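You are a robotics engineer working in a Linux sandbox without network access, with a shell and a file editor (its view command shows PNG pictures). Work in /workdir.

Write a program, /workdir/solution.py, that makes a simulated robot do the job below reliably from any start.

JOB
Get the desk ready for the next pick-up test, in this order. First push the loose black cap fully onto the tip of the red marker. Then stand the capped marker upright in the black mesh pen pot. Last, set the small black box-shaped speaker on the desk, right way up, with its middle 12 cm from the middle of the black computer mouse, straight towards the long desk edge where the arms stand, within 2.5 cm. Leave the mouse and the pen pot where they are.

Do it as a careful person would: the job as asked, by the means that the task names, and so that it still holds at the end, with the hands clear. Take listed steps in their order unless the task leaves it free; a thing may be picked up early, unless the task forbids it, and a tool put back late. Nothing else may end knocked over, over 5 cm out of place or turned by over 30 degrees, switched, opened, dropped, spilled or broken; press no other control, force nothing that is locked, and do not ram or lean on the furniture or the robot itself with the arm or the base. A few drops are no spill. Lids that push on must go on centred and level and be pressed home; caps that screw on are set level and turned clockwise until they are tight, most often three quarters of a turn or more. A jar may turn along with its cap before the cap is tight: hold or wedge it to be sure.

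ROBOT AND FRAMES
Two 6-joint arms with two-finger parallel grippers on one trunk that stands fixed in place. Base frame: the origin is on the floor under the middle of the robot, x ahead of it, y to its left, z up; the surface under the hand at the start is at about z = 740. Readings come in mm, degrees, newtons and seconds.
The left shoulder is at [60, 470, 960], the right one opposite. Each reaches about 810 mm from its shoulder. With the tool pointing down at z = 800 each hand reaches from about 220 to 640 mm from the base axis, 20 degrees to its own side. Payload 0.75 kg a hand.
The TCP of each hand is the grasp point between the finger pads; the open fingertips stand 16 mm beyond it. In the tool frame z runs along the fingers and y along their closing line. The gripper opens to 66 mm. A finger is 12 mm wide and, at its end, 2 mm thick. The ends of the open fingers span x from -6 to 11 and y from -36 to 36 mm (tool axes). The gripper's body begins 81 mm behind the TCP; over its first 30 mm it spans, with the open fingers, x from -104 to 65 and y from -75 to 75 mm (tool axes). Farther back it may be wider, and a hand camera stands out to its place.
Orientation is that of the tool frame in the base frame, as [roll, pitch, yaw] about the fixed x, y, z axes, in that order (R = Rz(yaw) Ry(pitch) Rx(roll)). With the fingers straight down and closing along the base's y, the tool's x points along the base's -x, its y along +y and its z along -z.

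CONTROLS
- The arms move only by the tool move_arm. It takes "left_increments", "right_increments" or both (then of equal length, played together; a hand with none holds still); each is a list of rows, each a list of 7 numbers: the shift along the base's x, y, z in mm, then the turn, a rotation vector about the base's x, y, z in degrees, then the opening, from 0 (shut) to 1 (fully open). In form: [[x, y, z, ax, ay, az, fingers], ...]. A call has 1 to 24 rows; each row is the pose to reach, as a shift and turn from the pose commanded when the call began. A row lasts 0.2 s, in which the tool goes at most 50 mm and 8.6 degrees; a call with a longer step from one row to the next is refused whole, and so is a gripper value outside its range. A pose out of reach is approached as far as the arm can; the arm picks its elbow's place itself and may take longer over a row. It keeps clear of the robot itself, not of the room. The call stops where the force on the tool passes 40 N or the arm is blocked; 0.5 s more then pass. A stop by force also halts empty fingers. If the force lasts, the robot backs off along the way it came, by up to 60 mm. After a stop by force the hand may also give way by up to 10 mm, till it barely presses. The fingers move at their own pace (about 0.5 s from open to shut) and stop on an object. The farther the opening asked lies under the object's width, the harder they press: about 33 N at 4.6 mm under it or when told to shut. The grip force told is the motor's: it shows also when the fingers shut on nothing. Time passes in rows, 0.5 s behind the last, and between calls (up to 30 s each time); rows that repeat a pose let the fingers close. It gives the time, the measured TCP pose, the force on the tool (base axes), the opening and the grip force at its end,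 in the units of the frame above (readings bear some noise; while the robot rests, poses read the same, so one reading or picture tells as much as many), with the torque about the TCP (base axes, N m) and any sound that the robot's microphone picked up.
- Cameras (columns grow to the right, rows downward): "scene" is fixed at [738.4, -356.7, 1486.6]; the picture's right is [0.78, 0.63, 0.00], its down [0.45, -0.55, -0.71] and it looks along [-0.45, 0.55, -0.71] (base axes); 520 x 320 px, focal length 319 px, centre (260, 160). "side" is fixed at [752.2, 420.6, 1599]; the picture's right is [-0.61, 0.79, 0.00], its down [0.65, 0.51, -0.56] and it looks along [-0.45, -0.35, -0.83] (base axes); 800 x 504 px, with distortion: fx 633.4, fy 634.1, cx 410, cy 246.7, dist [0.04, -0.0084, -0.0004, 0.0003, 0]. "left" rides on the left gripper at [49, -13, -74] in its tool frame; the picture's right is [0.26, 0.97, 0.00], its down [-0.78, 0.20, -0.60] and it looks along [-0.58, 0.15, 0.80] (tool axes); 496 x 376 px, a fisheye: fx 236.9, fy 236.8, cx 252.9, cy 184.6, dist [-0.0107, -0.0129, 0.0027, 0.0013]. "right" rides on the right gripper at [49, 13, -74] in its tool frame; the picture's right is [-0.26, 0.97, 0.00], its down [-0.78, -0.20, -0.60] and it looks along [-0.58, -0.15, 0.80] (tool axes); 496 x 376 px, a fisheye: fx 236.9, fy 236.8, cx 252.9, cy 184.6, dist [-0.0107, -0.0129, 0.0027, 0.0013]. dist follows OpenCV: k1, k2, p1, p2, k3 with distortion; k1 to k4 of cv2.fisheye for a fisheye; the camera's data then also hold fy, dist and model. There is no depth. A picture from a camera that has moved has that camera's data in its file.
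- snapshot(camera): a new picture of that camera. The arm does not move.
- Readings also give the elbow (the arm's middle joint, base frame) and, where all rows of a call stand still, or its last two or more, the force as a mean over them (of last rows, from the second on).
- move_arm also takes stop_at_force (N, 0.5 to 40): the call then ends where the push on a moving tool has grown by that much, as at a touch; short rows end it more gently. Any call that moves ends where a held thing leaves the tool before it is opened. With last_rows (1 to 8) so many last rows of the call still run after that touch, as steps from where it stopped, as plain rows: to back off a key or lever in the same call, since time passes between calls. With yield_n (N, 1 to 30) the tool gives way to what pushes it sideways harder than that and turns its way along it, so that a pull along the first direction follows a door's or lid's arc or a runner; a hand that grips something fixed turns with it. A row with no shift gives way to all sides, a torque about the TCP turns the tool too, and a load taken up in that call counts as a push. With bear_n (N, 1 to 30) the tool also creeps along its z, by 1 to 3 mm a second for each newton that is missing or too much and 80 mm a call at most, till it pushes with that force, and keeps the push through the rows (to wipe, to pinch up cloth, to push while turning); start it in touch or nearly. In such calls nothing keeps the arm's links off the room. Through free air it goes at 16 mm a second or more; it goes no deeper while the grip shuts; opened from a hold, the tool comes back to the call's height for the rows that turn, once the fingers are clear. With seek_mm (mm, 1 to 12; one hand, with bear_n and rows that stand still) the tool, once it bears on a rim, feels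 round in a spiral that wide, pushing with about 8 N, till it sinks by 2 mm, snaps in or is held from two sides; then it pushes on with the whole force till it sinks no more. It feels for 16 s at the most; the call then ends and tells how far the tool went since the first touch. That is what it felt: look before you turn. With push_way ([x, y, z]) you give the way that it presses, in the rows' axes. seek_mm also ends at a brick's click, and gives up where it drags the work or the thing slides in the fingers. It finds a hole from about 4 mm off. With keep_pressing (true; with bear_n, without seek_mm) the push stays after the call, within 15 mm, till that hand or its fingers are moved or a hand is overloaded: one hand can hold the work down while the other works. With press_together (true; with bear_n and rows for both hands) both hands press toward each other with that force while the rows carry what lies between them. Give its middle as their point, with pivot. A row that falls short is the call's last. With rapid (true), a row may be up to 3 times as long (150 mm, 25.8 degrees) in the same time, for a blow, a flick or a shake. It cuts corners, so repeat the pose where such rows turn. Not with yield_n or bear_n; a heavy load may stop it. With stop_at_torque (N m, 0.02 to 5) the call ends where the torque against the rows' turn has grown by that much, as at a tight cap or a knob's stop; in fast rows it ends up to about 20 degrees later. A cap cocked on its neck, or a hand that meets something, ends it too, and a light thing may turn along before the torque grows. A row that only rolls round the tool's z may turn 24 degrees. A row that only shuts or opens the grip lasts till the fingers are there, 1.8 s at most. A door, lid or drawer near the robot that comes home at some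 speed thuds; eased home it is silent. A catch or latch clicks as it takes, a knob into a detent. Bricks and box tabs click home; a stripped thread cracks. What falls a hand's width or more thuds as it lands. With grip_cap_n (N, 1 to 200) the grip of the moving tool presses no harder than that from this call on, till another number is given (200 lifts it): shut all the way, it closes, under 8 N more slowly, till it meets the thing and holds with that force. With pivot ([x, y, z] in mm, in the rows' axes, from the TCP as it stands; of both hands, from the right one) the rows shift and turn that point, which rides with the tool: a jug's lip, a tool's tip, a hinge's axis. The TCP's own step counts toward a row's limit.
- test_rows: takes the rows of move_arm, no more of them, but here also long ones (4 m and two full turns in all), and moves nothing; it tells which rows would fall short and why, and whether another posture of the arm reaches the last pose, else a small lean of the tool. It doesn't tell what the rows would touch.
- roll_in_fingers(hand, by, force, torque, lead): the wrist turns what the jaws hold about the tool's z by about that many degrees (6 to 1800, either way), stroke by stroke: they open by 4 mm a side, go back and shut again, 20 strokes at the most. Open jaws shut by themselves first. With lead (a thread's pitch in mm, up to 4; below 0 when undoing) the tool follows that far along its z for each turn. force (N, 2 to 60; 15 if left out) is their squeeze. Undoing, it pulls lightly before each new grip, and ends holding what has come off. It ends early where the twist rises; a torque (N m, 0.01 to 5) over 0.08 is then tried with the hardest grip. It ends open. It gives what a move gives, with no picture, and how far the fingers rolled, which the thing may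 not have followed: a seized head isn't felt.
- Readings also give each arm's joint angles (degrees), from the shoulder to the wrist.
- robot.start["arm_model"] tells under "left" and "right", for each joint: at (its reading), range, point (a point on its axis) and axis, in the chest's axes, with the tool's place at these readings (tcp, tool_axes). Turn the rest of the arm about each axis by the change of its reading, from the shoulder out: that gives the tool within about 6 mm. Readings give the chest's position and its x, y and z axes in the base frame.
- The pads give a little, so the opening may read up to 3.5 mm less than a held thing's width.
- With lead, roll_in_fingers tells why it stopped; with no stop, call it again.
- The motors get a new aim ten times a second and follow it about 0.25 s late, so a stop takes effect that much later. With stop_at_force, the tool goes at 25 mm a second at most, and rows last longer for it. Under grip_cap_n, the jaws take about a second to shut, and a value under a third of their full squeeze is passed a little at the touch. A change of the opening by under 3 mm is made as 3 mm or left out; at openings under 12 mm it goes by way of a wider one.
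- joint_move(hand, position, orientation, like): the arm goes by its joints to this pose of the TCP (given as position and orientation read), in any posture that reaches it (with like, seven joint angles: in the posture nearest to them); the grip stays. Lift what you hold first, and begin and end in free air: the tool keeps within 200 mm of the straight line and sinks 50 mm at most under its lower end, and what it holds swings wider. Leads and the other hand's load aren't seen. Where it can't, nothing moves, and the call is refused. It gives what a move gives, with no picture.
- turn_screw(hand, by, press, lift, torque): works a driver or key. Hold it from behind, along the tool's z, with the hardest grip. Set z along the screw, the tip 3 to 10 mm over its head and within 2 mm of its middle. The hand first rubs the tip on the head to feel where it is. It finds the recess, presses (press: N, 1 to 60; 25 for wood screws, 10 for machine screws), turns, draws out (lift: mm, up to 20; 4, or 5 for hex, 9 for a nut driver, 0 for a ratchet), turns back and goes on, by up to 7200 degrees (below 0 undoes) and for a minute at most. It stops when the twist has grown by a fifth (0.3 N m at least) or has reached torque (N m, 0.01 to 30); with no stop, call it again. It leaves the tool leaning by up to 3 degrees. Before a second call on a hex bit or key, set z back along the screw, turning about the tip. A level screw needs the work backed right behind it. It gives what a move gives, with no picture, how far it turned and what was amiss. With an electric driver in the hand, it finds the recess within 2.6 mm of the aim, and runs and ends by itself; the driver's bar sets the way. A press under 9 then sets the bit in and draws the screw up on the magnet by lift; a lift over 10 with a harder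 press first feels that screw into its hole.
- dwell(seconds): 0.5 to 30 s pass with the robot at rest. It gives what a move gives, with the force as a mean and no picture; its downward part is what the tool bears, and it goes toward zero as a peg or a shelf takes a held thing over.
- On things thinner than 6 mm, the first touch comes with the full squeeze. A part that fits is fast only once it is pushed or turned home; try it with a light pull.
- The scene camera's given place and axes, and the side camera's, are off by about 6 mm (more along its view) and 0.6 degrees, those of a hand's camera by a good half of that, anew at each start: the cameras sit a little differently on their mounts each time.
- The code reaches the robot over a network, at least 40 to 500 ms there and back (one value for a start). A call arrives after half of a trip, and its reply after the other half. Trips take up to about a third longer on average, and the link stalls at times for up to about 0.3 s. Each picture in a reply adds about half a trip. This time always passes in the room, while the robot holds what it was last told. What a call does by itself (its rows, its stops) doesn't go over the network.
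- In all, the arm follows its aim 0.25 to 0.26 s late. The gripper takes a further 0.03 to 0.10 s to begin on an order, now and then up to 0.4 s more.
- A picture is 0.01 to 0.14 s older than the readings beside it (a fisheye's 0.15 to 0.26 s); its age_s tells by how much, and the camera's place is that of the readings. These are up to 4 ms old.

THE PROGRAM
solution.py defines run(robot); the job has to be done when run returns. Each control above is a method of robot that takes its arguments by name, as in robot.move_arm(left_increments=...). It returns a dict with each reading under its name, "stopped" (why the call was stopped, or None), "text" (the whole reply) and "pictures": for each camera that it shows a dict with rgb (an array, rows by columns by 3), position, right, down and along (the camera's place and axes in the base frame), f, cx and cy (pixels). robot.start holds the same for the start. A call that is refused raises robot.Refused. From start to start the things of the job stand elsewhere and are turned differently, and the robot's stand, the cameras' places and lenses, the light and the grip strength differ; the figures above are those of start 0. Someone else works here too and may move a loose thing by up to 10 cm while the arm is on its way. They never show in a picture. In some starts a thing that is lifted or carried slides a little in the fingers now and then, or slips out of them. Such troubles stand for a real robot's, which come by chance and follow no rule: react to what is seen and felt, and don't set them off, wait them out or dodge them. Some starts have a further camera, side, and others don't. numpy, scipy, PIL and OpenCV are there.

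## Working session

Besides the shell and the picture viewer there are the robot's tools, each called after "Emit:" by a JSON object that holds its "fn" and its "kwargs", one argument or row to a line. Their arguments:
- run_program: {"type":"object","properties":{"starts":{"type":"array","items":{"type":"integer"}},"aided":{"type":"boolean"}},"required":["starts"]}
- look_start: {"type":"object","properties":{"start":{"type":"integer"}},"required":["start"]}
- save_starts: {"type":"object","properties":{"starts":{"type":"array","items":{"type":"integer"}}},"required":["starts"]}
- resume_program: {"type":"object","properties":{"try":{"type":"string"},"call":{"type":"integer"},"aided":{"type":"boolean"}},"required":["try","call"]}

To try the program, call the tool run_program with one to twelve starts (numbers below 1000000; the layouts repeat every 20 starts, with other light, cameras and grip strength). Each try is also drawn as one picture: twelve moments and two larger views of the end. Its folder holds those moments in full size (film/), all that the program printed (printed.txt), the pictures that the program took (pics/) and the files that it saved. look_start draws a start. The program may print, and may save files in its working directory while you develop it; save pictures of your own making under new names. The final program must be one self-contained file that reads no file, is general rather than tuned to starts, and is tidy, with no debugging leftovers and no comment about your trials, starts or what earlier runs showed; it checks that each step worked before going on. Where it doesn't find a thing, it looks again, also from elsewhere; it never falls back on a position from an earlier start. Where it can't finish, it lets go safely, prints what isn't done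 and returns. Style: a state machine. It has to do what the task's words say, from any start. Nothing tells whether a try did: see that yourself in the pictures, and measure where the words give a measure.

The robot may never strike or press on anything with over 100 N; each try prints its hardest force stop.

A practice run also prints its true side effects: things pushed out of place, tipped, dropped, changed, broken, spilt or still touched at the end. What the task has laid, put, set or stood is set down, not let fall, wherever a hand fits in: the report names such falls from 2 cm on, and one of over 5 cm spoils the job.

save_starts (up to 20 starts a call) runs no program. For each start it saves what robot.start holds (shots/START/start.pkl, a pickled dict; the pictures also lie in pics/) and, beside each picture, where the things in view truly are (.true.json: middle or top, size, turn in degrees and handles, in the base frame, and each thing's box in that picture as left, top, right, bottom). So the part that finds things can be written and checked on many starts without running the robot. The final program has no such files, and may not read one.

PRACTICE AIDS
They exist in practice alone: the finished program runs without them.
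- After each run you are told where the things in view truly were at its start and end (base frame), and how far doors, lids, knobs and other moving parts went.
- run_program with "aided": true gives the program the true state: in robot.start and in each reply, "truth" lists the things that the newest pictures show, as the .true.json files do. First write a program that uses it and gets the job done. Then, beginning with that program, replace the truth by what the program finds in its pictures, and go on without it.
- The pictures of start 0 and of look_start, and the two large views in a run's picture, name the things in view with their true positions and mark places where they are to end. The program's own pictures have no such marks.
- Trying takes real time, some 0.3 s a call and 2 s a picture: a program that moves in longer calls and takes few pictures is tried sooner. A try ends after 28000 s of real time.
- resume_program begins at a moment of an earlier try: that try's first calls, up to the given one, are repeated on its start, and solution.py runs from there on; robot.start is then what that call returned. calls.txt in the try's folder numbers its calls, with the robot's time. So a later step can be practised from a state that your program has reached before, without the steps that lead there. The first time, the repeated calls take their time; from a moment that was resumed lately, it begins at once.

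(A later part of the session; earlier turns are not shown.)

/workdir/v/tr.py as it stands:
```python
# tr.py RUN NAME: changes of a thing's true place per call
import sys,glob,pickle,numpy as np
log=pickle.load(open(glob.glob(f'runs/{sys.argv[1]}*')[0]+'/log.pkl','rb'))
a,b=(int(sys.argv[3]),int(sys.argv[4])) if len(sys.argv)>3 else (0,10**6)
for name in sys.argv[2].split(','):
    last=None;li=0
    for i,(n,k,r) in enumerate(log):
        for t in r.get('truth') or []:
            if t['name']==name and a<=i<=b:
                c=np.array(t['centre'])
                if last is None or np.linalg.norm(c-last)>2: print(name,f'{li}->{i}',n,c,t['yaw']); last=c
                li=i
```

Emit:
{"fn": "run_program", "kwargs": {
  "starts": [40,41,42,44,46,47,49,51,52,53,54,57],
  "aided": true
}}

```text
start 40: the program ran to its end; ended at 557 s after 295 calls; force stops 0; side effects: none; picture: runs/035_start40/film.png
truly, at the start (base frame, mm): red marker middle [463.0, 50.0, 746.0], turned -90.0 degrees; pen pot middle [360.0, 299.0, 789.0], turned -23.0 degrees; small speaker middle [591.0, 209.0, 750.0], turned 121.0 degrees; desk top [645.0, -300.0, 740.0], turned -90.0 degrees; computer mouse middle [556.0, -44.0, 760.0], turned -89.0 degrees; mouse mat middle [570.0, 370.0, 742.0], turned -87.0 degrees; red marker cap middle [550.0, 30.0, 765.0], turned -90.0 degrees; main mouse button middle [582.0, -30.0, 763.0], turned to -0.0 degrees (shut 0.0, open 2.0); menu mouse button middle [586.0, -55.0, 762.0], turned to -0.0 degrees (shut 0.0, open 2.0); scroll wheel middle [587.0, -42.0, 761.0], turned to -0.0 degrees (shut 0.0, open 360.0)
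truly, at the end (base frame, mm): red marker middle [360.0, 287.0, 807.0], turned -107.0 degrees; pen pot middle [360.0, 299.0, 789.0], turned -23.0 degrees; small speaker middle [435.0, -42.0, 750.0], turned 128.0 degrees; desk top [645.0, -300.0, 740.0], turned -90.0 degrees; computer mouse middle [556.0, -44.0, 760.0], turned -89.0 degrees; red marker cap middle [360.0, 286.0, 857.0], turned -120.0 degrees; mouse mat middle [570.0, 370.0, 742.0], turned -87.0 degrees; menu mouse button middle [586.0, -55.0, 762.0], turned to -0.0 degrees (shut 0.0, open 2.0); small usb plug middle [642.0, -312.0, 772.0], turned -2.0 degrees; scroll wheel middle [587.0, -42.0, 761.0], turned to -0.0 degrees (shut 0.0, open 360.0); main mouse button middle [582.0, -30.0, 763.0], turned to -0.0 degrees (shut 0.0, open 2.0); first signal lead middle [584.0, -520.0, 779.0]; round power plug middle [695.0, -334.0, 774.0], turned -2.0 degrees; green circuit board middle [676.0, -393.0, 769.0], turned -92.0 degrees; wide tape strip middle [600.0, -476.0, 740.0], turned -90.0 degrees; board power socket middle [695.0, -350.0, 774.0], slid to 0.0 (shut 0.0, open 0.0)
truly, parts that move: main mouse button turns from 0 (shut) to 2 (open) degrees: -0 at the start, -0 to -0 on the way, -0 at the end; menu mouse button turns from 0 (shut) to 2 (open) degrees: -0 at the start, -0 to -0 on the way, -0 at the end; scroll wheel turns from 0 (shut) to 360 (open) degrees: -0 at the start, -0 to -0 on the way, -0 at the end; back arrow key slides from 0 (shut) to 2 (open) mm: -0 at the start, -0 to -0 on the way, -0 at the end; second alt key slides from 0 (shut) to 2 (open) mm: -0 at the start, -0 to -0 on the way, -0 at the end; down arrow key slides from 0 (shut) to 2 (open) mm: -0 at the start, -0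 to -0 on the way, -0 at the end; second ctrl key slides from 0 (shut) to 2 (open) mm: -0 at the start, -0 to -0 on the way, -0 at the end; space key slides from 0 (shut) to 2 (open) mm: -0 at the start, -0 to -0 on the way, -0 at the end
cap_marker: the cap does not come into line with the marker
The desk is ready.
296 calls, picks ['marker', 'cap', 'speaker'] pecks 3

start 41: the program ran to its end; ended at 942 s after 598 calls; force stops 0; side effects: none; picture: runs/035_start41/film.png
truly, at the start (base frame, mm): red marker middle [413.0, 0.0, 746.0], turned -90.0 degrees; pen pot middle [437.0, 79.0, 789.0], turned 167.0 degrees; small speaker middle [646.0, 113.0, 750.0], turned 170.0 degrees; desk top [595.0, -350.0, 740.0], turned -90.0 degrees; computer mouse middle [505.0, -84.0, 760.0], turned -89.0 degrees; red marker cap middle [500.0, -20.0, 765.0], turned -90.0 degrees; main mouse button middle [531.0, -71.0, 763.0], turned to -0.0 degrees (shut 0.0, open 2.0); menu mouse button middle [535.0, -96.0, 762.0], turned to -0.0 degrees (shut 0.0, open 2.0); scroll wheel middle [536.0, -83.0, 761.0], turned to -0.0 degrees (shut 0.0, open 360.0); mouse mat middle [520.0, 320.0, 742.0], turned -87.0 degrees
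truly, at the end (base frame, mm): red marker middle [431.0, 56.0, 807.0], turned -95.0 degrees; pen pot middle [437.0, 79.0, 789.0], turned 167.0 degrees; small speaker middle [383.0, -84.0, 750.0], turned -19.0 degrees; desk top [595.0, -350.0, 740.0], turned -90.0 degrees; computer mouse middle [505.0, -84.0, 760.0], turned -89.0 degrees; red marker cap middle [428.0, 46.0, 856.0], turned -95.0 degrees; mouse mat middle [520.0, 320.0, 742.0], turned -87.0 degrees; menu mouse button middle [535.0, -96.0, 762.0], turned to -0.0 degrees (shut 0.0, open 2.0); scroll wheel middle [536.0, -83.0, 761.0], turned to -0.0 degrees (shut 0.0, open 360.0); main mouse button middle [531.0, -71.0, 763.0], turned to -0.0 degrees (shut 0.0, open 2.0); small usb plug middle [592.0, -362.0, 772.0], turned -2.0 degrees; round power plug middle [645.0, -384.0, 774.0], turned -2.0 degrees; seventh lead plug middle [626.0, -438.0, 785.0], turned -92.0 degrees; eighth lead plug middle [619.0, -450.0, 785.0], turned -92.0 degrees; usb cable middle [665.0, -235.0, 747.0]; green circuit board middle [626.0, -443.0, 769.0], turned -92.0 degrees
truly, parts that move: main mouse button turns from 0 (shut) to 2 (open) degrees: -0 at the start, -0 to -0 on the way, -0 at the end; menu mouse button turns from 0 (shut) to 2 (open) degrees: -0 at the start, -0 to -0 on the way, -0 at the end; scroll wheel turns from 0 (shut) to 360 (open) degrees: -0 at the start, -0 to -0 on the way, -0 at the end; down arrow key slides from 0 (shut) to 2 (open) mm: -0 at the start, -0 to -0 on the way, -0 at the end; forward arrow key slides from 0 (shut) to 2 (open) mm: -0 at the start, -0 to -0 on the way, -0 at the end; back arrow key slides from 0 (shut) to 2 (open) mm: -0 at the start, -0 to -0 on the way, -0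 at the end; second ctrl key slides from 0 (shut) to 2 (open) mm: -0 at the start, -0 to -0 on the way, -0 at the end; second alt key slides from 0 (shut) to 2 (open) mm: -0 at the start, -0 to -0 on the way, -0 at the end
survey: moved meanwhile: speaker
fetch_speaker: moved meanwhile: mouse, pot
survey: not in sight: speaker
fetch_speaker: the hand cannot get at the speaker
survey: not in sight: speaker
The desk is ready.
599 calls, picks ['marker', 'marker', 'cap', 'speaker', 'speaker', 'speaker'] pecks 2

start 42: the program ran to its end; ended at 355 s after 227 calls; force stops 0; side effects: none; picture: runs/035_start42/film.png
truly, at the start (base frame, mm): red marker middle [413.0, 50.0, 746.0], turned -90.0 degrees; pen pot middle [408.0, 158.0, 789.0], turned -68.0 degrees; small speaker middle [608.0, 171.0, 750.0], turned 144.0 degrees; desk top [595.0, -300.0, 740.0], turned -90.0 degrees; computer mouse middle [468.0, -105.0, 760.0], turned -89.0 degrees; mouse mat middle [520.0, 370.0, 742.0], turned -87.0 degrees; red marker cap middle [500.0, 30.0, 765.0], turned -90.0 degrees; main mouse button middle [494.0, -92.0, 763.0], turned to -0.0 degrees (shut 0.0, open 2.0); scroll wheel middle [499.0, -104.0, 761.0], turned to -0.0 degrees (shut 0.0, open 360.0); menu mouse button middle [498.0, -117.0, 762.0], turned to -0.0 degrees (shut 0.0, open 2.0)
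truly, at the end (base frame, mm): red marker middle [407.0, 145.0, 807.0], turned -96.0 degrees; pen pot middle [408.0, 158.0, 789.0], turned -68.0 degrees; small speaker middle [352.0, -105.0, 750.0], turned 118.0 degrees; desk top [595.0, -300.0, 740.0], turned -90.0 degrees; computer mouse middle [468.0, -105.0, 760.0], turned -89.0 degrees; red marker cap middle [407.0, 145.0, 857.0], turned -170.0 degrees; menu mouse button middle [498.0, -117.0, 762.0], turned to -0.0 degrees (shut 0.0, open 2.0); scroll wheel middle [499.0, -104.0, 761.0], turned to -0.0 degrees (shut 0.0, open 360.0); main mouse button middle [494.0, -92.0, 763.0], turned to -0.0 degrees (shut 0.0, open 2.0); small usb plug middle [592.0, -312.0, 772.0], turned -2.0 degrees; mouse mat middle [520.0, 370.0, 742.0], turned -87.0 degrees; green circuit board middle [626.0, -393.0, 769.0], turned -92.0 degrees; first signal lead middle [534.0, -520.0, 779.0]; wide tape strip middle [550.0, -476.0, 740.0], turned -90.0 degrees; usb cable middle [665.0, -185.0, 747.0]; plain tape flag middle [578.0, -502.0, 781.0], turned -107.0 degrees
truly, parts that move: main mouse button turns from 0 (shut) to 2 (open) degrees: -0 at the start, -0 to -0 on the way, -0 at the end; scroll wheel turns from 0 (shut) to 360 (open) degrees: -0 at the start, -0 to -0 on the way, -0 at the end; menu mouse button turns from 0 (shut) to 2 (open) degrees: -0 at the start, -0 to -0 on the way, -0 at the end; second alt key slides from 0 (shut) to 2 (open) mm: -0 at the start, -0 to -0 on the way, -0 at the end; second ctrl key slides from 0 (shut) to 2 (open) mm: -0 at the start, -0 to -0 on the way, -0 at the end; space key slides from 0 (shut) to 2 (open) mm: -0 at the start, -0 to -0 on the way, -0 at the end; board usb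 socket slides from 0 (shut) to 0 (open) mm: 0 at the start, 0 to 0 on the way, 0 at the end; back arrow key slides from 0 (shut) to 2 (open) mm: -0 at the start, -0 to -0 on the way, -0 at the end
The desk is ready.
228 calls, picks ['marker', 'cap', 'speaker'] pecks 1

start 44: the program ran to its end; ended at 437 s after 283 calls; force stops 0; side effects: none; picture: runs/035_start44/film.png
truly, at the start (base frame, mm): red marker middle [463.0, 50.0, 746.0], turned -90.0 degrees; pen pot middle [325.0, 84.0, 789.0], turned 171.0 degrees; small speaker middle [510.0, 162.0, 750.0], turned 103.0 degrees; desk top [645.0, -300.0, 740.0], turned -90.0 degrees; computer mouse middle [677.0, 40.0, 760.0], turned -89.0 degrees; red marker cap middle [550.0, 30.0, 765.0], turned -90.0 degrees
truly, at the end (base frame, mm): red marker middle [313.0, 63.0, 807.0], turned -120.0 degrees; pen pot middle [325.0, 84.0, 789.0], turned 171.0 degrees; small speaker middle [554.0, 41.0, 750.0], turned 161.0 degrees; desk top [645.0, -300.0, 740.0], turned -90.0 degrees; computer mouse middle [677.0, 40.0, 760.0], turned -89.0 degrees; red marker cap middle [309.0, 55.0, 856.0], turned -143.0 degrees; mouse mat middle [570.0, 370.0, 742.0], turned -87.0 degrees; small usb plug middle [642.0, -312.0, 772.0], turned -2.0 degrees; board usb socket middle [641.0, -349.0, 772.0], slid to 0.0 (shut 0.0, open 0.0); seventh lead plug middle [676.0, -389.0, 785.0], turned -92.0 degrees; first signal lead middle [584.0, -520.0, 779.0]; first lead plug middle [556.0, -526.0, 756.0], turned -70.0 degrees; green circuit board middle [676.0, -393.0, 769.0], turned -92.0 degrees; round power plug middle [695.0, -334.0, 774.0], turned -2.0 degrees; wide tape strip middle [600.0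, -476.0, 740.0], turned -90.0 degrees; board power socket middle [695.0, -350.0, 774.0], slid to 0.0 (shut 0.0, open 0.0)
truly, parts that move: board usb socket slides from 0 (shut) to 0 (open) mm: 0 at the start, 0 to 0 on the way, 0 at the end; main mouse button turns from 0 (shut) to 2 (open) degrees: -0 at the start, -0 to -0 on the way, -0 at the end; scroll wheel turns from 0 (shut) to 360 (open) degrees: -0 at the start, -0 to -0 on the way, -0 at the end; menu mouse button turns from 0 (shut) to 2 (open) degrees: -0 at the start, -0 to -0 on the way, -0 at the end; second alt key slides from 0 (shut) to 2 (open) mm: -0 at the start, -0 to -0 on the way, -0 at the end; space key slides from 0 (shut) to 2 (open) mm: -0 at the start, -0 to -0 on the way, -0 at the end; second ctrl key slides from 0 (shut) to 2 (open) mm: -0 at the start, -0 to -0 on the way, -0 at the end; board power socket slides from 0 (shut) to 0 (open) mm: 0 at the start, 0 to 0 on the way, 0 at the end
The desk is ready.
284 calls, picks ['marker', 'marker', 'cap', 'speaker'] pecks 1

start 46: the program ran to its end; ended at 1293 s after 720 calls; force stops 1, the hardest at 40 N; side effects: speaker tipped; speaker was dropped, not set down; small speaker was let fall 23 cm into its place; picture: runs/035_start46/film.png
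truly, at the start (base frame, mm): red marker middle [413.0, 50.0, 746.0], turned -90.0 degrees; pen pot middle [291.0, 280.0, 789.0], turned -48.0 degrees; small speaker middle [495.0, 214.0, 750.0], turned 103.0 degrees; desk top [595.0, -300.0, 740.0], turned -90.0 degrees; computer mouse middle [641.0, -59.0, 760.0], turned -89.0 degrees; red marker cap middle [500.0, 30.0, 765.0], turned -90.0 degrees; main mouse button middle [667.0, -45.0, 763.0], turned to -0.0 degrees (shut 0.0, open 2.0); menu mouse button middle [671.0, -70.0, 762.0], turned to -0.0 degrees (shut 0.0, open 2.0); scroll wheel middle [672.0, -57.0, 761.0], turned to -0.0 degrees (shut 0.0, open 360.0); small usb plug middle [592.0, -312.0, 772.0], turned -2.0 degrees; usb cable middle [665.0, -185.0, 747.0]
truly, at the end (base frame, mm): red marker middle [312.0, 288.0, 807.0], turned 19.0 degrees; pen pot middle [291.0, 280.0, 789.0], turned -48.0 degrees; small speaker middle [218.0, 352.0, 750.0], turned 18.0 degrees; desk top [595.0, -300.0, 740.0], turned -90.0 degrees; computer mouse middle [641.0, -59.0, 760.0], turned -89.0 degrees; red marker cap middle [322.0, 291.0, 856.0], turned 26.0 degrees; mouse mat middle [520.0, 370.0, 742.0], turned -87.0 degrees; first signal lead middle [536.0, -518.0, 779.0]; second signal lead middle [536.0, -551.0, 789.0]; wide tape strip middle [550.0, -476.0, 740.0], turned -90.0 degrees; plain tape flag middle [581.0, -502.0, 780.0], turned -109.0 degrees; wired breadboard middle [527.0, -542.0, 744.0], turned -71.0 degrees; input tape flag middle [584.0, -565.0, 815.0], turned -97.0 degrees; sixth signal lead middle [492.0, -620.0, 750.0]; small usb plug middle [611.0, -325.0, 772.0], turned 3.0 degrees; left carton flap middle [552.0, -627.0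, 811.0], turned to -0.0 degrees (shut 180.0, open 0.0)
truly, parts that move: main mouse button turns from 0 (shut) to 2 (open) degrees: -0 at the start, -0 to -0 on the way, -0 at the end; menu mouse button turns from 0 (shut) to 2 (open) degrees: -0 at the start, -0 to -0 on the way, -0 at the end; scroll wheel turns from 0 (shut) to 360 (open) degrees: -0 at the start, -0 to -0 on the way, -0 at the end; back arrow key slides from 0 (shut) to 2 (open) mm: -0 at the start, -0 to -0 on the way, -0 at the end; down arrow key slides from 0 (shut) to 2 (open) mm: -0 at the start, -0 to -0 on the way, -0 at the end; second alt key slides from 0 (shut) to 2 (open) mm: -0 at the start, -0 to -0 on the way, -0 at the end; second ctrl key slides from 0 (shut) to 2 (open) mm: -0 at the start, -0 to -0 on the way, -0 at the end; space key slides from 0 (shut) to 2 (open) mm: -0 at the start, -0 to -0 on the way, -0 at the end
cap_marker: the cap does not come into line with the marker
survey: not in sight: speaker
turn_speaker: the speaker is not where it was
fetch_speaker: stopped in row 2 (right hand): the force on the tool passed its limit at 40 N (the readings are from after the stop); the commanded pose is now the measured one
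survey: moved meanwhile: speaker
survey: not in sight: speaker
survey: not in sight: speaker
survey: not in sight: speaker
survey: not in sight: speaker
survey: not in sight: speaker
survey: not in sight: speaker
survey: not in sight: speaker
turn_speaker: the hand cannot get at the speaker
turn_speaker: the hand cannot get at the speaker
Not done: setting the speaker down before the mouse
721 calls, picks ['marker', 'cap', 'speaker'] pecks 1

start 47: the program ran to its end; ended at 383 s after 265 calls; force stops 0; side effects: none; picture: runs/035_start47/film.png
truly, at the start (base frame, mm): red marker middle [413.0, 0.0, 746.0], turned -90.0 degrees; pen pot middle [355.0, 294.0, 789.0], turned 42.0 degrees; small speaker middle [521.0, 143.0, 750.0], turned 22.0 degrees; desk top [595.0, -350.0, 740.0], turned -90.0 degrees; computer mouse middle [452.0, -123.0, 760.0], turned -89.0 degrees; main mouse button middle [478.0, -110.0, 763.0], turned to -0.0 degrees (shut 0.0, open 2.0); scroll wheel middle [483.0, -122.0, 761.0], turned to -0.0 degrees (shut 0.0, open 360.0); menu mouse button middle [482.0, -135.0, 762.0], turned to -0.0 degrees (shut 0.0, open 2.0); red marker cap middle [500.0, -20.0, 765.0], turned -90.0 degrees; mouse mat middle [520.0, 320.0, 742.0], turned -87.0 degrees
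truly, at the end (base frame, mm): red marker middle [375.0, 305.0, 807.0], turned 33.0 degrees; pen pot middle [355.0, 294.0, 789.0], turned 42.0 degrees; small speaker middle [333.0, -124.0, 750.0], turned -63.0 degrees; desk top [595.0, -350.0, 740.0], turned -90.0 degrees; computer mouse middle [452.0, -123.0, 760.0], turned -89.0 degrees; red marker cap middle [383.0, 311.0, 856.0], turned -30.0 degrees; menu mouse button middle [482.0, -135.0, 762.0], turned to -0.0 degrees (shut 0.0, open 2.0); scroll wheel middle [483.0, -122.0, 761.0], turned to -0.0 degrees (shut 0.0, open 360.0); main mouse button middle [478.0, -110.0, 763.0], turned to -0.0 degrees (shut 0.0, open 2.0); mouse mat middle [520.0, 320.0, 742.0], turned -87.0 degrees; small usb plug middle [592.0, -362.0, 772.0], turned -2.0 degrees; round power plug middle [645.0, -384.0, 774.0], turned -2.0 degrees; seventh lead plug middle [626.0, -439.0, 785.0], turned -92.0 degrees; eighth lead plug middle [618.0, -450.0, 785.0], turned -92.0 degrees; usb cable middle [665.0, -235.0, 747.0]; board power socket middle [645.0, -400.0, 774.0], slid to 0.0 (shut 0.0, open 0.0)
truly, parts that move: main mouse button turns from 0 (shut) to 2 (open) degrees: -0 at the start, -0 to -0 on the way, -0 at the end; scroll wheel turns from 0 (shut) to 360 (open) degrees: -0 at the start, -0 to -0 on the way, -0 at the end; menu mouse button turns from 0 (shut) to 2 (open) degrees: -0 at the start, -0 to -0 on the way, -0 at the end; second alt key slides from 0 (shut) to 2 (open) mm: -0 at the start, -0 to -0 on the way, -0 at the end; space key slides from 0 (shut) to 2 (open) mm: -0 at the start, -0 to -0 on the way, -0 at the end; alt key slides from 0 (shut) to 2 (open) mm: -0 at the start, -0 to -0 on the way,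 -0 at the end; board power socket slides from 0 (shut) to 0 (open) mm: 0 at the start, 0 to 0 on the way, 0 at the end; menu key slides from 0 (shut) to 2 (open) mm: -0 at the start, -0 to -0 on the way, -0 at the end
fetch_parts: moved meanwhile: marker
The desk is ready.
266 calls, picks ['marker', 'cap', 'speaker'] pecks 1

start 49: the program ran to its end; ended at 330 s after 224 calls; force stops 0; side effects: none; picture: runs/035_start49/film.png
truly, at the start (base frame, mm): red marker middle [413.0, -50.0, 746.0], turned -90.0 degrees; pen pot middle [267.0, 40.0, 789.0], turned 10.0 degrees; small speaker middle [570.0, -69.0, 750.0], turned -155.0 degrees; desk top [595.0, -400.0, 740.0], turned -90.0 degrees; computer mouse middle [617.0, -145.0, 760.0], turned -89.0 degrees; small usb plug middle [592.0, -412.0, 772.0], turned -2.0 degrees; red marker cap middle [500.0, -70.0, 765.0], turned -90.0 degrees; board usb socket middle [591.0, -449.0, 772.0], slid to 0.0 (shut 0.0, open 0.0); round power plug middle [645.0, -434.0, 774.0], turned -2.0 degrees; menu mouse button middle [647.0, -157.0, 762.0], turned to -0.0 degrees (shut 0.0, open 2.0); usb cable middle [665.0, -285.0, 747.0]; seventh lead plug middle [626.0, -488.0, 785.0], turned -92.0 degrees; board power socket middle [645.0, -450.0, 774.0], slid to 0.0 (shut 0.0, open 0.0); eighth lead plug middle [619.0, -500.0, 785.0], turned -92.0 degrees; scroll wheel middle [648.0, -144.0, 761.0], turned to -0.0 degrees (shut 0.0, open 360.0); main mouse button middle [643.0, -132.0, 763.0], turned to -0.0 degrees (shut 0.0, open 2.0)
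truly, at the end (base frame, mm): red marker middle [251.0, 23.0, 807.0], turned -129.0 degrees; pen pot middle [267.0, 40.0, 789.0], turned 10.0 degrees; small speaker middle [494.0, -137.0, 750.0], turned 149.0 degrees; desk top [595.0, -400.0, 740.0], turned -90.0 degrees; computer mouse middle [617.0, -145.0, 760.0], turned -89.0 degrees; red marker cap middle [245.0, 16.0, 856.0], turned 160.0 degrees; mouse mat middle [520.0, 270.0, 742.0], turned -87.0 degrees; small usb plug middle [592.0, -412.0, 772.0], turned -2.0 degrees; menu mouse button middle [647.0, -157.0, 762.0], turned to -0.0 degrees (shut 0.0, open 2.0); board usb socket middle [591.0, -449.0, 772.0], slid to 0.0 (shut 0.0, open 0.0); main mouse button middle [643.0, -132.0, 763.0], turned to -0.0 degrees (shut 0.0, open 2.0); scroll wheel middle [648.0, -144.0, 761.0], turned to -0.0 degrees (shut 0.0, open 360.0); usb cable middle [665.0, -285.0, 747.0]; round power plug middle [645.0, -434.0, 774.0], turned -2.0 degrees; board power socket middle [645.0, -450.0, 774.0], slid to 0.0 (shut 0.0, open 0.0); seventh lead plug middle [626.0, -488.0, 785.0], turned -92.0 degrees
truly, parts that move: board usb socket slides from 0 (shut) to 0 (open) mm: 0 at the start, 0 to 0 on the way, 0 at the end; menu mouse button turns from 0 (shut) to 2 (open) degrees: -0 at the start, -0 to -0 on the way, -0 at the end; board power socket slides from 0 (shut) to 0 (open) mm: 0 at the start, 0 to 0 on the way, 0 at the end; scroll wheel turns from 0 (shut) to 360 (open) degrees: -0 at the start, -0 to -0 on the way, -0 at the end; main mouse button turns from 0 (shut) to 2 (open) degrees: -0 at the start, -0 to -0 on the way, -0 at the end; space key slides from 0 (shut) to 2 (open) mm: -0 at the start, -0 to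 -0 on the way, -0 at the end; ctrl key slides from 0 (shut) to 2 (open) mm: -0 at the start, -0 to -0 on the way, -0 at the end; shift key slides from 0 (shut) to 2 (open) mm: -0 at the start, -0 to -0 on the way, -0 at the end
The desk is ready.
225 calls, picks ['marker', 'cap', 'speaker'] pecks 2

start 51: the program ran to its end; ended at 330 s after 220 calls; force stops 0; side effects: none; picture: runs/035_start51/film.png
truly, at the start (base frame, mm): red marker middle [413.0, 0.0, 746.0], turned -90.0 degrees; pen pot middle [310.0, 211.0, 789.0], turned -20.0 degrees; small speaker middle [463.0, 53.0, 750.0], turned -14.0 degrees; desk top [595.0, -350.0, 740.0], turned -90.0 degrees; computer mouse middle [423.0, -187.0, 760.0], turned -89.0 degrees; red marker cap middle [500.0, -20.0, 765.0], turned -90.0 degrees; main mouse button middle [449.0, -174.0, 763.0], turned to -0.0 degrees (shut 0.0, open 2.0); scroll wheel middle [454.0, -186.0, 761.0], turned to -0.0 degrees (shut 0.0, open 360.0); menu mouse button middle [453.0, -199.0, 762.0], turned to -0.0 degrees (shut 0.0, open 2.0); mouse mat middle [520.0, 320.0, 742.0], turned -87.0 degrees
truly, at the end (base frame, mm): red marker middle [306.0, 200.0, 807.0], turned -106.0 degrees; pen pot middle [310.0, 211.0, 789.0], turned -20.0 degrees; small speaker middle [300.0, -180.0, 750.0], turned -171.0 degrees; desk top [595.0, -350.0, 740.0], turned -90.0 degrees; computer mouse middle [423.0, -187.0, 760.0], turned -89.0 degrees; red marker cap middle [306.0, 200.0, 857.0], turned -131.0 degrees; menu mouse button middle [453.0, -199.0, 762.0], turned to -0.0 degrees (shut 0.0, open 2.0); main mouse button middle [449.0, -174.0, 763.0], turned to -0.0 degrees (shut 0.0, open 2.0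); scroll wheel middle [454.0, -186.0, 761.0], turned to -0.0 degrees (shut 0.0, open 360.0); mouse mat middle [520.0, 320.0, 742.0], turned -87.0 degrees; small usb plug middle [592.0, -362.0, 772.0], turned -2.0 degrees; round power plug middle [645.0, -384.0, 774.0], turned -2.0 degrees; seventh lead plug middle [626.0, -439.0, 785.0], turned -92.0 degrees; eighth lead plug middle [618.0, -450.0, 785.0], turned -92.0 degrees; board power socket middle [645.0, -400.0, 774.0], slid to 0.0 (shut 0.0, open 0.0); usb cable middle [665.0, -235.0, 747.0]
truly, parts that move: main mouse button turns from 0 (shut) to 2 (open) degrees: -0 at the start, -0 to -0 on the way, -0 at the end; scroll wheel turns from 0 (shut) to 360 (open) degrees: -0 at the start, -0 to -0 on the way, -0 at the end; menu mouse button turns from 0 (shut) to 2 (open) degrees: -0 at the start, -0 to -0 on the way, -0 at the end; back arrow key slides from 0 (shut) to 2 (open) mm: -0 at the start, -0 to -0 on the way, -0 at the end; second alt key slides from 0 (shut) to 2 (open) mm: -0 at the start, -0 to -0 on the way, -0 at the end; down arrow key slides from 0 (shut) to 2 (open) mm: -0 at the start, -0 to -0 on the way, -0 at the end; second ctrl key slides from 0 (shut) to 2 (open) mm: -0 at the start, -0 to -0 on the way, -0 at the end; space key slides from 0 (shut) to 2 (open) mm: -0 at the start, -0 to -0 on the way, -0 at the end
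The desk is ready.
221 calls, picks ['marker', 'cap', 'speaker'] pecks 1

start 52: the program ran to its end; ended at 484 s after 347 calls; force stops 0; side effects: none; picture: runs/035_start52/film.png
truly, at the start (base frame, mm): red marker middle [413.0, -50.0, 746.0], turned -90.0 degrees; pen pot middle [320.0, 239.0, 789.0], turned 173.0 degrees; small speaker middle [554.0, 105.0, 750.0], turned -147.0 degrees; desk top [595.0, -400.0, 740.0], turned -90.0 degrees; computer mouse middle [604.0, -84.0, 760.0], turned -89.0 degrees; red marker cap middle [500.0, -70.0, 765.0], turned -90.0 degrees; main mouse button middle [630.0, -71.0, 763.0], turned to -0.0 degrees (shut 0.0, open 2.0); menu mouse button middle [634.0, -96.0, 762.0], turned to -0.0 degrees (shut 0.0, open 2.0); scroll wheel middle [635.0, -83.0, 761.0], turned to -0.0 degrees (shut 0.0, open 360.0); mouse mat middle [520.0, 270.0, 742.0], turned -87.0 degrees
truly, at the end (base frame, mm): red marker middle [323.0, -203.0, 746.0], turned 69.0 degrees; pen pot middle [320.0, 239.0, 789.0], turned 173.0 degrees; small speaker middle [554.0, 105.0, 750.0], turned -147.0 degrees; desk top [595.0, -400.0, 740.0], turned -90.0 degrees; computer mouse middle [604.0, -84.0, 760.0], turned -89.0 degrees; red marker cap middle [430.0, 41.0, 765.0], turned -19.0 degrees; menu mouse button middle [634.0, -96.0, 762.0], turned to -0.0 degrees (shut 0.0, open 2.0); small usb plug middle [592.0, -412.0, 772.0], turned -2.0 degrees; scroll wheel middle [635.0, -83.0, 761.0], turned to -0.0 degrees (shut 0.0, open 360.0); main mouse button middle [630.0, -71.0, 763.0], turned to -0.0 degrees (shut 0.0, open 2.0); usb cable middle [665.0, -285.0, 747.0]; round power plug middle [645.0, -434.0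, 774.0], turned -2.0 degrees; mouse mat middle [520.0, 270.0, 742.0], turned -87.0 degrees; board power socket middle [645.0, -450.0, 774.0], slid to 0.0 (shut 0.0, open 0.0); green circuit board middle [626.0, -493.0, 769.0], turned -92.0 degrees; wide tape strip middle [551.0, -576.0, 740.0], turned -90.0 degrees
truly, parts that move: main mouse button turns from 0 (shut) to 2 (open) degrees: -0 at the start, -0 to -0 on the way, -0 at the end; menu mouse button turns from 0 (shut) to 2 (open) degrees: -0 at the start, -0 to -0 on the way, -0 at the end; scroll wheel turns from 0 (shut) to 360 (open) degrees: -0 at the start, -0 to -0 on the way, -0 at the end; back arrow key slides from 0 (shut) to 2 (open) mm: -0 at the start, -0 to -0 on the way, -0 at the end; second alt key slides from 0 (shut) to 2 (open) mm: -0 at the start, -0 to -0 on the way, -0 at the end; down arrow key slides from 0 (shut) to 2 (open) mm: -0 at the start, -0 to -0 on the way, -0 at the end; second ctrl key slides from 0 (shut) to 2 (open) mm: -0 at the start, -0 to -0 on the way, -0 at the end; board power socket slides from 0 (shut) to 0 (open) mm: 0 at the start, 0 to 0 on the way, 0 at the end
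cap_marker: the hand cameras do not show both the cap and the marker
survey: not in sight: pot
survey: not in sight: pot
survey: not in sight: pot
survey: not in sight: pot
survey: not in sight: pot
survey: not in sight: pot
survey: not in sight: pot
survey: not in sight: pot
survey: not in sight: pot
survey: not in sight: pot
survey: not in sight: pot
survey: not in sight: pot
survey: not in sight: pot
give_up: moved meanwhile: cap
Not done: capping the marker; standing the marker in the pot; setting the speaker down before the mouse
348 calls, picks ['marker', 'cap'] pecks 0

start 53: the program ran to its end; ended at 405 s after 225 calls; force stops 0; side effects: none; picture: runs/035_start53/film.png
truly, at the start (base frame, mm): red marker middle [463.0, 50.0, 746.0], turned -90.0 degrees; pen pot middle [452.0, 180.0, 789.0], turned -35.0 degrees; small speaker middle [674.0, 130.0, 750.0], turned -30.0 degrees; desk top [645.0, -300.0, 740.0], turned -90.0 degrees; computer mouse middle [665.0, -49.0, 760.0], turned -89.0 degrees; red marker cap middle [550.0, 30.0, 765.0], turned -90.0 degrees; mouse mat middle [570.0, 370.0, 742.0], turned -87.0 degrees
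truly, at the end (base frame, mm): red marker middle [452.0, 164.0, 807.0], turned -99.0 degrees; pen pot middle [452.0, 180.0, 789.0], turned -35.0 degrees; small speaker middle [543.0, -51.0, 750.0], turned -37.0 degrees; desk top [645.0, -300.0, 740.0], turned -90.0 degrees; computer mouse middle [665.0, -49.0, 760.0], turned -89.0 degrees; red marker cap middle [452.0, 164.0, 857.0], turned -164.0 degrees; mouse mat middle [570.0, 370.0, 742.0], turned -87.0 degrees; small usb plug middle [642.0, -312.0, 772.0], turned -2.0 degrees; board usb socket middle [641.0, -349.0, 772.0], slid to 0.0 (shut 0.0, open 0.0); eighth lead plug middle [669.0, -400.0, 785.0], turned -92.0 degrees; seventh lead plug middle [676.0, -389.0, 785.0], turned -92.0 degrees; first lead plug middle [556.0, -526.0, 756.0], turned -70.0 degrees; first signal lead middle [584.0, -520.0, 779.0]; green circuit board middle [676.0, -393.0, 769.0], turned -92.0 degrees; round power plug middle [695.0, -334.0, 774.0], turned -2.0 degrees; wide tape strip middle [600.0, -476.0, 740.0], turned -90.0 degrees
truly, parts that move: main mouse button turns from 0 (shut) to 2 (open) degrees: -0 at the start, -0 to -0 on the way, -0 at the end; scroll wheel turns from 0 (shut) to 360 (open) degrees: -0 at the start, -0 to -0 on the way, -0 at the end; menu mouse button turns from 0 (shut) to 2 (open) degrees: -0 at the start, -0 to -0 on the way, -0 at the end; board usb socket slides from 0 (shut) to 0 (open) mm: 0 at the start, 0 to 0 on the way, 0 at the end; second alt key slides from 0 (shut) to 2 (open) mm: -0 at the start, -0 to -0 on the way, -0 at the end; down arrow key slides from 0 (shut) to 2 (open) mm: -0 at the start, -0 to -0 on the way, -0 at the end; second ctrl key slides from 0 (shut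) to 2 (open) mm: -0 at the start, -0 to -0 on the way, -0 at the end; space key slides from 0 (shut) to 2 (open) mm: -0 at the start, -0 to -0 on the way, -0 at the end
The desk is ready.
226 calls, picks ['marker', 'cap', 'speaker'] pecks 3

start 54: the program ran to its end; ended at 549 s after 387 calls; force stops 0; side effects: none; picture: runs/035_start54/film.png
truly, at the start (base frame, mm): red marker middle [413.0, -50.0, 746.0], turned -90.0 degrees; pen pot middle [297.0, 88.0, 789.0], turned -51.0 degrees; small speaker middle [490.0, 101.0, 750.0], turned -113.0 degrees; desk top [595.0, -400.0, 740.0], turned -90.0 degrees; computer mouse middle [476.0, -202.0, 760.0], turned -89.0 degrees; main mouse button middle [502.0, -189.0, 763.0], turned to -0.0 degrees (shut 0.0, open 2.0); scroll wheel middle [507.0, -201.0, 761.0], turned to -0.0 degrees (shut 0.0, open 360.0); menu mouse button middle [506.0, -214.0, 762.0], turned to -0.0 degrees (shut 0.0, open 2.0); red marker cap middle [500.0, -70.0, 765.0], turned -90.0 degrees; mouse mat middle [520.0, 270.0, 742.0], turned -87.0 degrees
truly, at the end (base frame, mm): red marker middle [319.0, 92.0, 807.0], turned 23.0 degrees; pen pot middle [297.0, 88.0, 789.0], turned -51.0 degrees; small speaker middle [353.0, -205.0, 750.0], turned 128.0 degrees; desk top [595.0, -400.0, 740.0], turned -90.0 degrees; computer mouse middle [476.0, -202.0, 760.0], turned -89.0 degrees; red marker cap middle [331.0, 93.0, 855.0], turned -11.0 degrees; menu mouse button middle [506.0, -214.0, 762.0], turned to -0.0 degrees (shut 0.0, open 2.0); main mouse button middle [502.0, -189.0, 763.0], turned to -0.0 degrees (shut 0.0, open 2.0); scroll wheel middle [507.0, -201.0, 761.0], turned to -0.0 degrees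 (shut 0.0, open 360.0); mouse mat middle [520.0, 270.0, 742.0], turned -87.0 degrees; small usb plug middle [592.0, -412.0, 772.0], turned -2.0 degrees; usb cable middle [665.0, -285.0, 747.0]; round power plug middle [645.0, -434.0, 774.0], turned -2.0 degrees; board power socket middle [645.0, -450.0, 774.0], slid to 0.0 (shut 0.0, open 0.0); seventh lead plug middle [626.0, -488.0, 785.0], turned -92.0 degrees; eighth lead plug middle [619.0, -500.0, 785.0], turned -92.0 degrees
truly, parts that move: main mouse button turns from 0 (shut) to 2 (open) degrees: -0 at the start, -0 to -0 on the way, -0 at the end; scroll wheel turns from 0 (shut) to 360 (open) degrees: -0 at the start, -0 to -0 on the way, -0 at the end; menu mouse button turns from 0 (shut) to 2 (open) degrees: -0 at the start, -0 to -0 on the way, -0 at the end; space key slides from 0 (shut) to 2 (open) mm: -0 at the start, -0 to -0 on the way, -0 at the end; board power socket slides from 0 (shut) to 0 (open) mm: 0 at the start, 0 to 0 on the way, 0 at the end; board usb socket slides from 0 (shut) to 0 (open) mm: 0 at the start, 0 to 0 on the way, 0 at the end; alt key slides from 0 (shut) to 2 (open) mm: -0 at the start, -0 to -0 on the way, -0 at the end; second alt key slides from 0 (shut) to 2 (open) mm: -0 at the start, -0 to -0 on the way, -0 at the end
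fetch_parts: the fingers have not closed properly on the marker
survey: moved meanwhile: marker
The desk is ready.
388 calls, picks ['marker', 'marker', 'marker', 'cap', 'speaker', 'speaker'] pecks 1

start 57: the program ran to its end; ended at 467 s after 309 calls; force stops 0; side effects: none; picture: runs/035_start57/film.png
truly, at the start (base frame, mm): red marker middle [413.0, -50.0, 746.0], turned -90.0 degrees; pen pot middle [284.0, 133.0, 789.0], turned -39.0 degrees; small speaker middle [640.0, 74.0, 750.0], turned -74.0 degrees; desk top [595.0, -400.0, 740.0], turned -90.0 degrees; computer mouse middle [615.0, -205.0, 760.0], turned -89.0 degrees; red marker cap middle [500.0, -70.0, 765.0], turned -90.0 degrees; main mouse button middle [641.0, -192.0, 763.0], turned to -0.0 degrees (shut 0.0, open 2.0); scroll wheel middle [646.0, -204.0, 761.0], turned to -0.0 degrees (shut 0.0, open 360.0); menu mouse button middle [645.0, -217.0, 762.0], turned to -0.0 degrees (shut 0.0, open 2.0)
truly, at the end (base frame, mm): red marker middle [273.0, 113.0, 807.0], turned -118.0 degrees; pen pot middle [284.0, 133.0, 789.0], turned -39.0 degrees; small speaker middle [500.0, -201.0, 750.0], turned -39.0 degrees; desk top [595.0, -400.0, 740.0], turned -90.0 degrees; computer mouse middle [615.0, -205.0, 760.0], turned -89.0 degrees; red marker cap middle [268.0, 104.0, 856.0], turned -146.0 degrees; mouse mat middle [520.0, 270.0, 742.0], turned -87.0 degrees; small usb plug middle [592.0, -412.0, 772.0], turned -2.0 degrees; main mouse button middle [641.0, -192.0, 763.0], turned to -0.0 degrees (shut 0.0, open 2.0); menu mouse button middle [645.0, -217.0, 762.0], turned to -0.0 degrees (shut 0.0, open 2.0); scroll wheel middle [646.0, -204.0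, 761.0], turned to -0.0 degrees (shut 0.0, open 360.0); usb cable middle [665.0, -285.0, 747.0]; round power plug middle [645.0, -434.0, 774.0], turned -2.0 degrees; board power socket middle [645.0, -450.0, 774.0], slid to 0.0 (shut 0.0, open 0.0); seventh lead plug middle [626.0, -488.0, 785.0], turned -92.0 degrees; eighth lead plug middle [619.0, -500.0, 785.0], turned -92.0 degrees
truly, parts that move: main mouse button turns from 0 (shut) to 2 (open) degrees: -0 at the start, -0 to -0 on the way, -0 at the end; scroll wheel turns from 0 (shut) to 360 (open) degrees: -0 at the start, -0 to -0 on the way, -0 at the end; menu mouse button turns from 0 (shut) to 2 (open) degrees: -0 at the start, -0 to -0 on the way, -0 at the end; back arrow key slides from 0 (shut) to 2 (open) mm: -0 at the start, -0 to -0 on the way, -0 at the end; second alt key slides from 0 (shut) to 2 (open) mm: -0 at the start, -0 to -0 on the way, -0 at the end; space key slides from 0 (shut) to 2 (open) mm: -0 at the start, -0 to -0 on the way, -0 at the end; down arrow key slides from 0 (shut) to 2 (open) mm: -0 at the start, -0 to -0 on the way, -0 at the end; second ctrl key slides from 0 (shut) to 2 (open) mm: -0 at the start, -0 to -0 on the way, -0 at the end
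The desk is ready.
310 calls, picks ['marker', 'cap', 'speaker', 'speaker'] pecks 3
```

```bash
cd /workdir; sed -n '/== place_speaker/,$p' runs/035_start46/trace.txt | cut -c1-200 | head -22; python3 v/tr.py 035_start46 'small speaker' | head -20; echo; grep -v "stroke\|squeeze" runs/035_start52/trace.txt | cut -c1-170 | sed -n '1,3p;14,34p'; echo;  sed -n '/== stand_marker/,$p' runs/035_start41/trace.txt | cut -c1-130 | grep -v "in_fing\|red_in" | sed -n '8,52p'
```

```text
[246 411s] == place_speaker
[250 411s]    seen mou 1.22 e8
[256 423s]    seen mou 1.38 e7 | pot 0.52 e7
[257 423s]    in_fingers [(0.87, array([-4.2, -0.2, -3.6,  4.3, -0.4])), (0.6, array([-4.9, -0.1, -0.4, 31. , -0.8]))]
[267 443s]    touch -2.3 [0.0, 0.2, 5.4]
[275 455s]    in_fingers [(0.48, array([-3.2,  5.4, -0.3, -2.2,  2.7])), (0.31, array([  1.5,   6.9, -12.9,   0.7,  -0.2]))]
[277 462s] == survey
[281 462s]    seen mou 1.38 e6 | pot 0.54 e5
[286 472s]    seen mou 1.37 e8 | pot 0.92 e8
[291 480s]    seen mou 1.66 e7 | pot 0.93 e8
[291 480s]    red_in True
[296 493s]    seen mou 1.31 e8 | pot 0.50 e10
[301 500s]    seen mou 1.00 e9 | pot 0.49 e11
[301 500s]    red_in True
[306 511s]    seen mou 1.35 e6 | pot 0.91 e7
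[311 520s]    seen mou 1.70 e6 | pot 0.91 e7
[311 520s]    red_in True
[316 532s]    seen mou 0.80 e6 | pot 0.80 e10
[321 541s]    seen mou 0.84 e6 | pot 0.80 e10
[321 541s]    red_in True
!! survey: not in sight: speaker
[321 541s] == recover
small speaker 0->0 start [495. 214. 750.] 103.0
small speaker 244->245 move_arm [493. 213. 750.] 104.0
small speaker 245->246 move_arm [491. 211. 774.] 104.0
small speaker 250->251 move_arm [531. -66. 847.] 118.0
small speaker 251->252 move_arm [514. -62. 777.] 119.0
small speaker 256->257 snapshot [513. -61. 775.] 119.0
small speaker 257->258 move_arm [516. -55. 766.] 121.0
small speaker 258->259 move_arm [521. -58. 773.] 120.0
small speaker 259->260 move_arm [516. -56. 766.] 120.0
small speaker 260->261 move_arm [518. -59. 772.] 120.0
small speaker 261->262 move_arm [515. -55. 765.] 120.0
small speaker 262->263 move_arm [516. -59. 762.] 120.0
small speaker 263->264 move_arm [518. -60. 761.] 120.0
small speaker 264->265 move_arm [519. -59. 757.] 120.0
small speaker 265->266 move_arm [518. -58. 751.] 120.0
small speaker 268->269 move_arm [511. -61. 751.] 122.0
small speaker 269->270 move_arm [512. -59. 761.] 121.0
small speaker 270->271 move_arm [509. -61. 764.] 121.0
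small speaker 271->272 move_arm [509. -57. 758.] 121.0
small speaker 272->273 move_arm [511. -63. 770.] 121.0

[0 0s]    seen mou [607. -89.] h2 s1.34 e[ 3. -5.] | pot [323. 234.] h-0 s1.20 e[ 3. -5.] | spe [556. 100.] h34 s1.35 e[ 2. -5.] | mar [417. -55.] h0 s1.68 e[ 4. -5.] | c
[0 0s] == take marker right 0.3 (28,) []
[5 9s]    seen mou 1.37 e9 | pot 1.28 e9 | spe 1.14 e8 | mar 1.40 e9 | cap 1.13 e8
[40 76s]    close cap [514. -59.] h0 s0.86 e[14. 11.] z-4 skew [-0.5 -3.6 -2.2]
[45 83s]    seen mou 1.49 e9 | pot 0.68 e7 | spe 1.08 e8 | cap 1.10 e13
[45 83s]    close cap [513. -59.] h0 s0.90 e[13. 11.] z-5 skew [-0.4 -4.  -2.3]
[52 101s]    shut left 12.2 33.2
[53 104s] == cap_marker
[54 104s]    in_fingers [(0.78, array([-0.5, -0.2, -0. ,  3.2, -0.1])), (0.62, array([-3.5,  0. ,  1.1, -0.8,  0.2]))]
[55 104s]    in_fingers [(0.89, array([-2.4,  0.5, -1.1, -1. ,  0.4])), (0.9, array([-2.4,  0.6, -2. , -1.9,  0.2]))]
[59 104s]    seen mou 1.19 e7 | pot 0.67 e5 | spe 1.09 e6
[65 121s]    seen mou 0.94 e5 | spe 0.62 e6
[71 135s]    seen mou 0.94 e7 | spe 1.10 e7
[77 144s]    look 0.82 0.85 0.19 0.04 off [ 29.3   7.7 -10.1] t1.0 true d 26 dp [ 3.8  5.9 -7.4] sk [ 0.4 -0.2  0.   1.7 -0.5  0.5]
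!! cap_marker: the hand cameras do not show both the cap and the marker
[77 144s] == recover
[78 146s] == survey
[82 146s]    seen mou 0.93 e8 | spe 1.55 e7
[88 159s]    seen mou 0.93 e8 | spe 1.60 e7
[94 173s]    seen mou 0.93 e3 | spe 1.11 e3
[98 173s]    seen mou 0.94 e3 | spe 1.11 e3
[102 173s]    seen mou 0.93 e4 | spe 1.11 e3
[106 173s]    seen mou 0.94 e8 | spe 1.29 e7
!! survey: not in sight: pot

[205 325s]    touch 10.5 [-10.4, -11.6, 4.3]
[208 329s] == survey
[212 329s]    seen mou 0.95 e5 | pot 0.78 e4 | spe 2.08 e4
[217 336s]    seen mou 1.22 e5 | pot 1.11 e5 | spe 2.15 e5
[222 345s]    seen mou 1.72 e4 | pot 1.05 e3 | spe 2.04 e4
[222 345s] == take speaker left 4.9 (-35,) []
[227 354s]    seen mou 1.22 e4 | pot 1.07 e4 | spe 1.71 e4
[232 364s]    seen mou 0.94 e8 | spe 1.88 e7 | pot 0.37 e8
[232 364s]    close spe [644. 101.] h169 s0.88 e[ -2. -12.] z2 skew [-1.9  2.8  2.9]
[237 371s]    seen mou 0.93 e6 | spe 1.80 e6 | pot 0.36 e6
[237 371s]    close spe [642. 102.] h169 s0.78 e[ -4. -11.] z1 skew [-1.8  3.9  2.9]
[248 393s]    touch 3.3 [-8.5, 6.1, 11.0]
[250 397s]    shut left 33.3 33.0
[251 400s] == place_speaker
[255 400s]    seen mou 0.94 e1 | pot 0.70 e3
[262 416s]    seen mou 0.94 e1 | pot 0.68 e2
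[270 428s]    touch 2.4 [-0.9, 0.1, 9.3]
[277 438s] == survey
[281 438s]    facing SPEAKER 141 true 140.0 2
[281 438s]    seen mou 0.94 e4 | pot 0.88 e4 | spe 0.49 e29
!! survey: moved meanwhile: speaker
[281 438s] == recover
[281 438s] == survey
[286 448s]    seen mou 1.31 e3 | pot 1.05 e3
[291 455s]    seen mou 1.73 e4 | pot 1.02 e4
[296 467s]    seen mou 1.42 e4 | pot 1.12 e4
[301 474s]    facing SPEAKER 148 true 140.0 36
[301 474s]    seen mou 0.93 e2 | pot 1.15 e2 | spe 0.36 e167
[301 474s] == take speaker left 3.3 (-35,) []
[306 484s]    seen mou 0.95 e1 | pot 1.13 e2
[311 494s]    seen mou 0.95 e3 | pot 1.19 e4
[311 494s]    close spe [297. 190.] h146 s0.42 e[-37. -64.] z3 skew [4.2 5.5 0.4]
[316 500s]    seen mou 0.95 e8 | pot 1.15 e10
!! fetch_speaker: moved meanwhile: mouse, pot
[316 500s] == recover
[316 500s] == survey
[321 509s]    seen mou 0.95 e5 | pot 1.00 e7
[326 516s]    seen mou 1.42 e4 | pot 0.97 e6
[331 527s]    seen mou 1.44 e4 | pot 1.11 e6
[336 534s]    seen mou 0.94 e6 | pot 1.13 e8
[341 545s]    seen mou 0.94 e1 | pot 0.76 e2
[346 552s]    seen mou 1.47 e2 | pot 0.75 e2
[351 564s]    seen mou 1.47 e2 | pot 0.74 e2
[356 572s]    seen mou 0.91 e1 | pot 0.74 e2
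!! survey: not in sight: speaker
```

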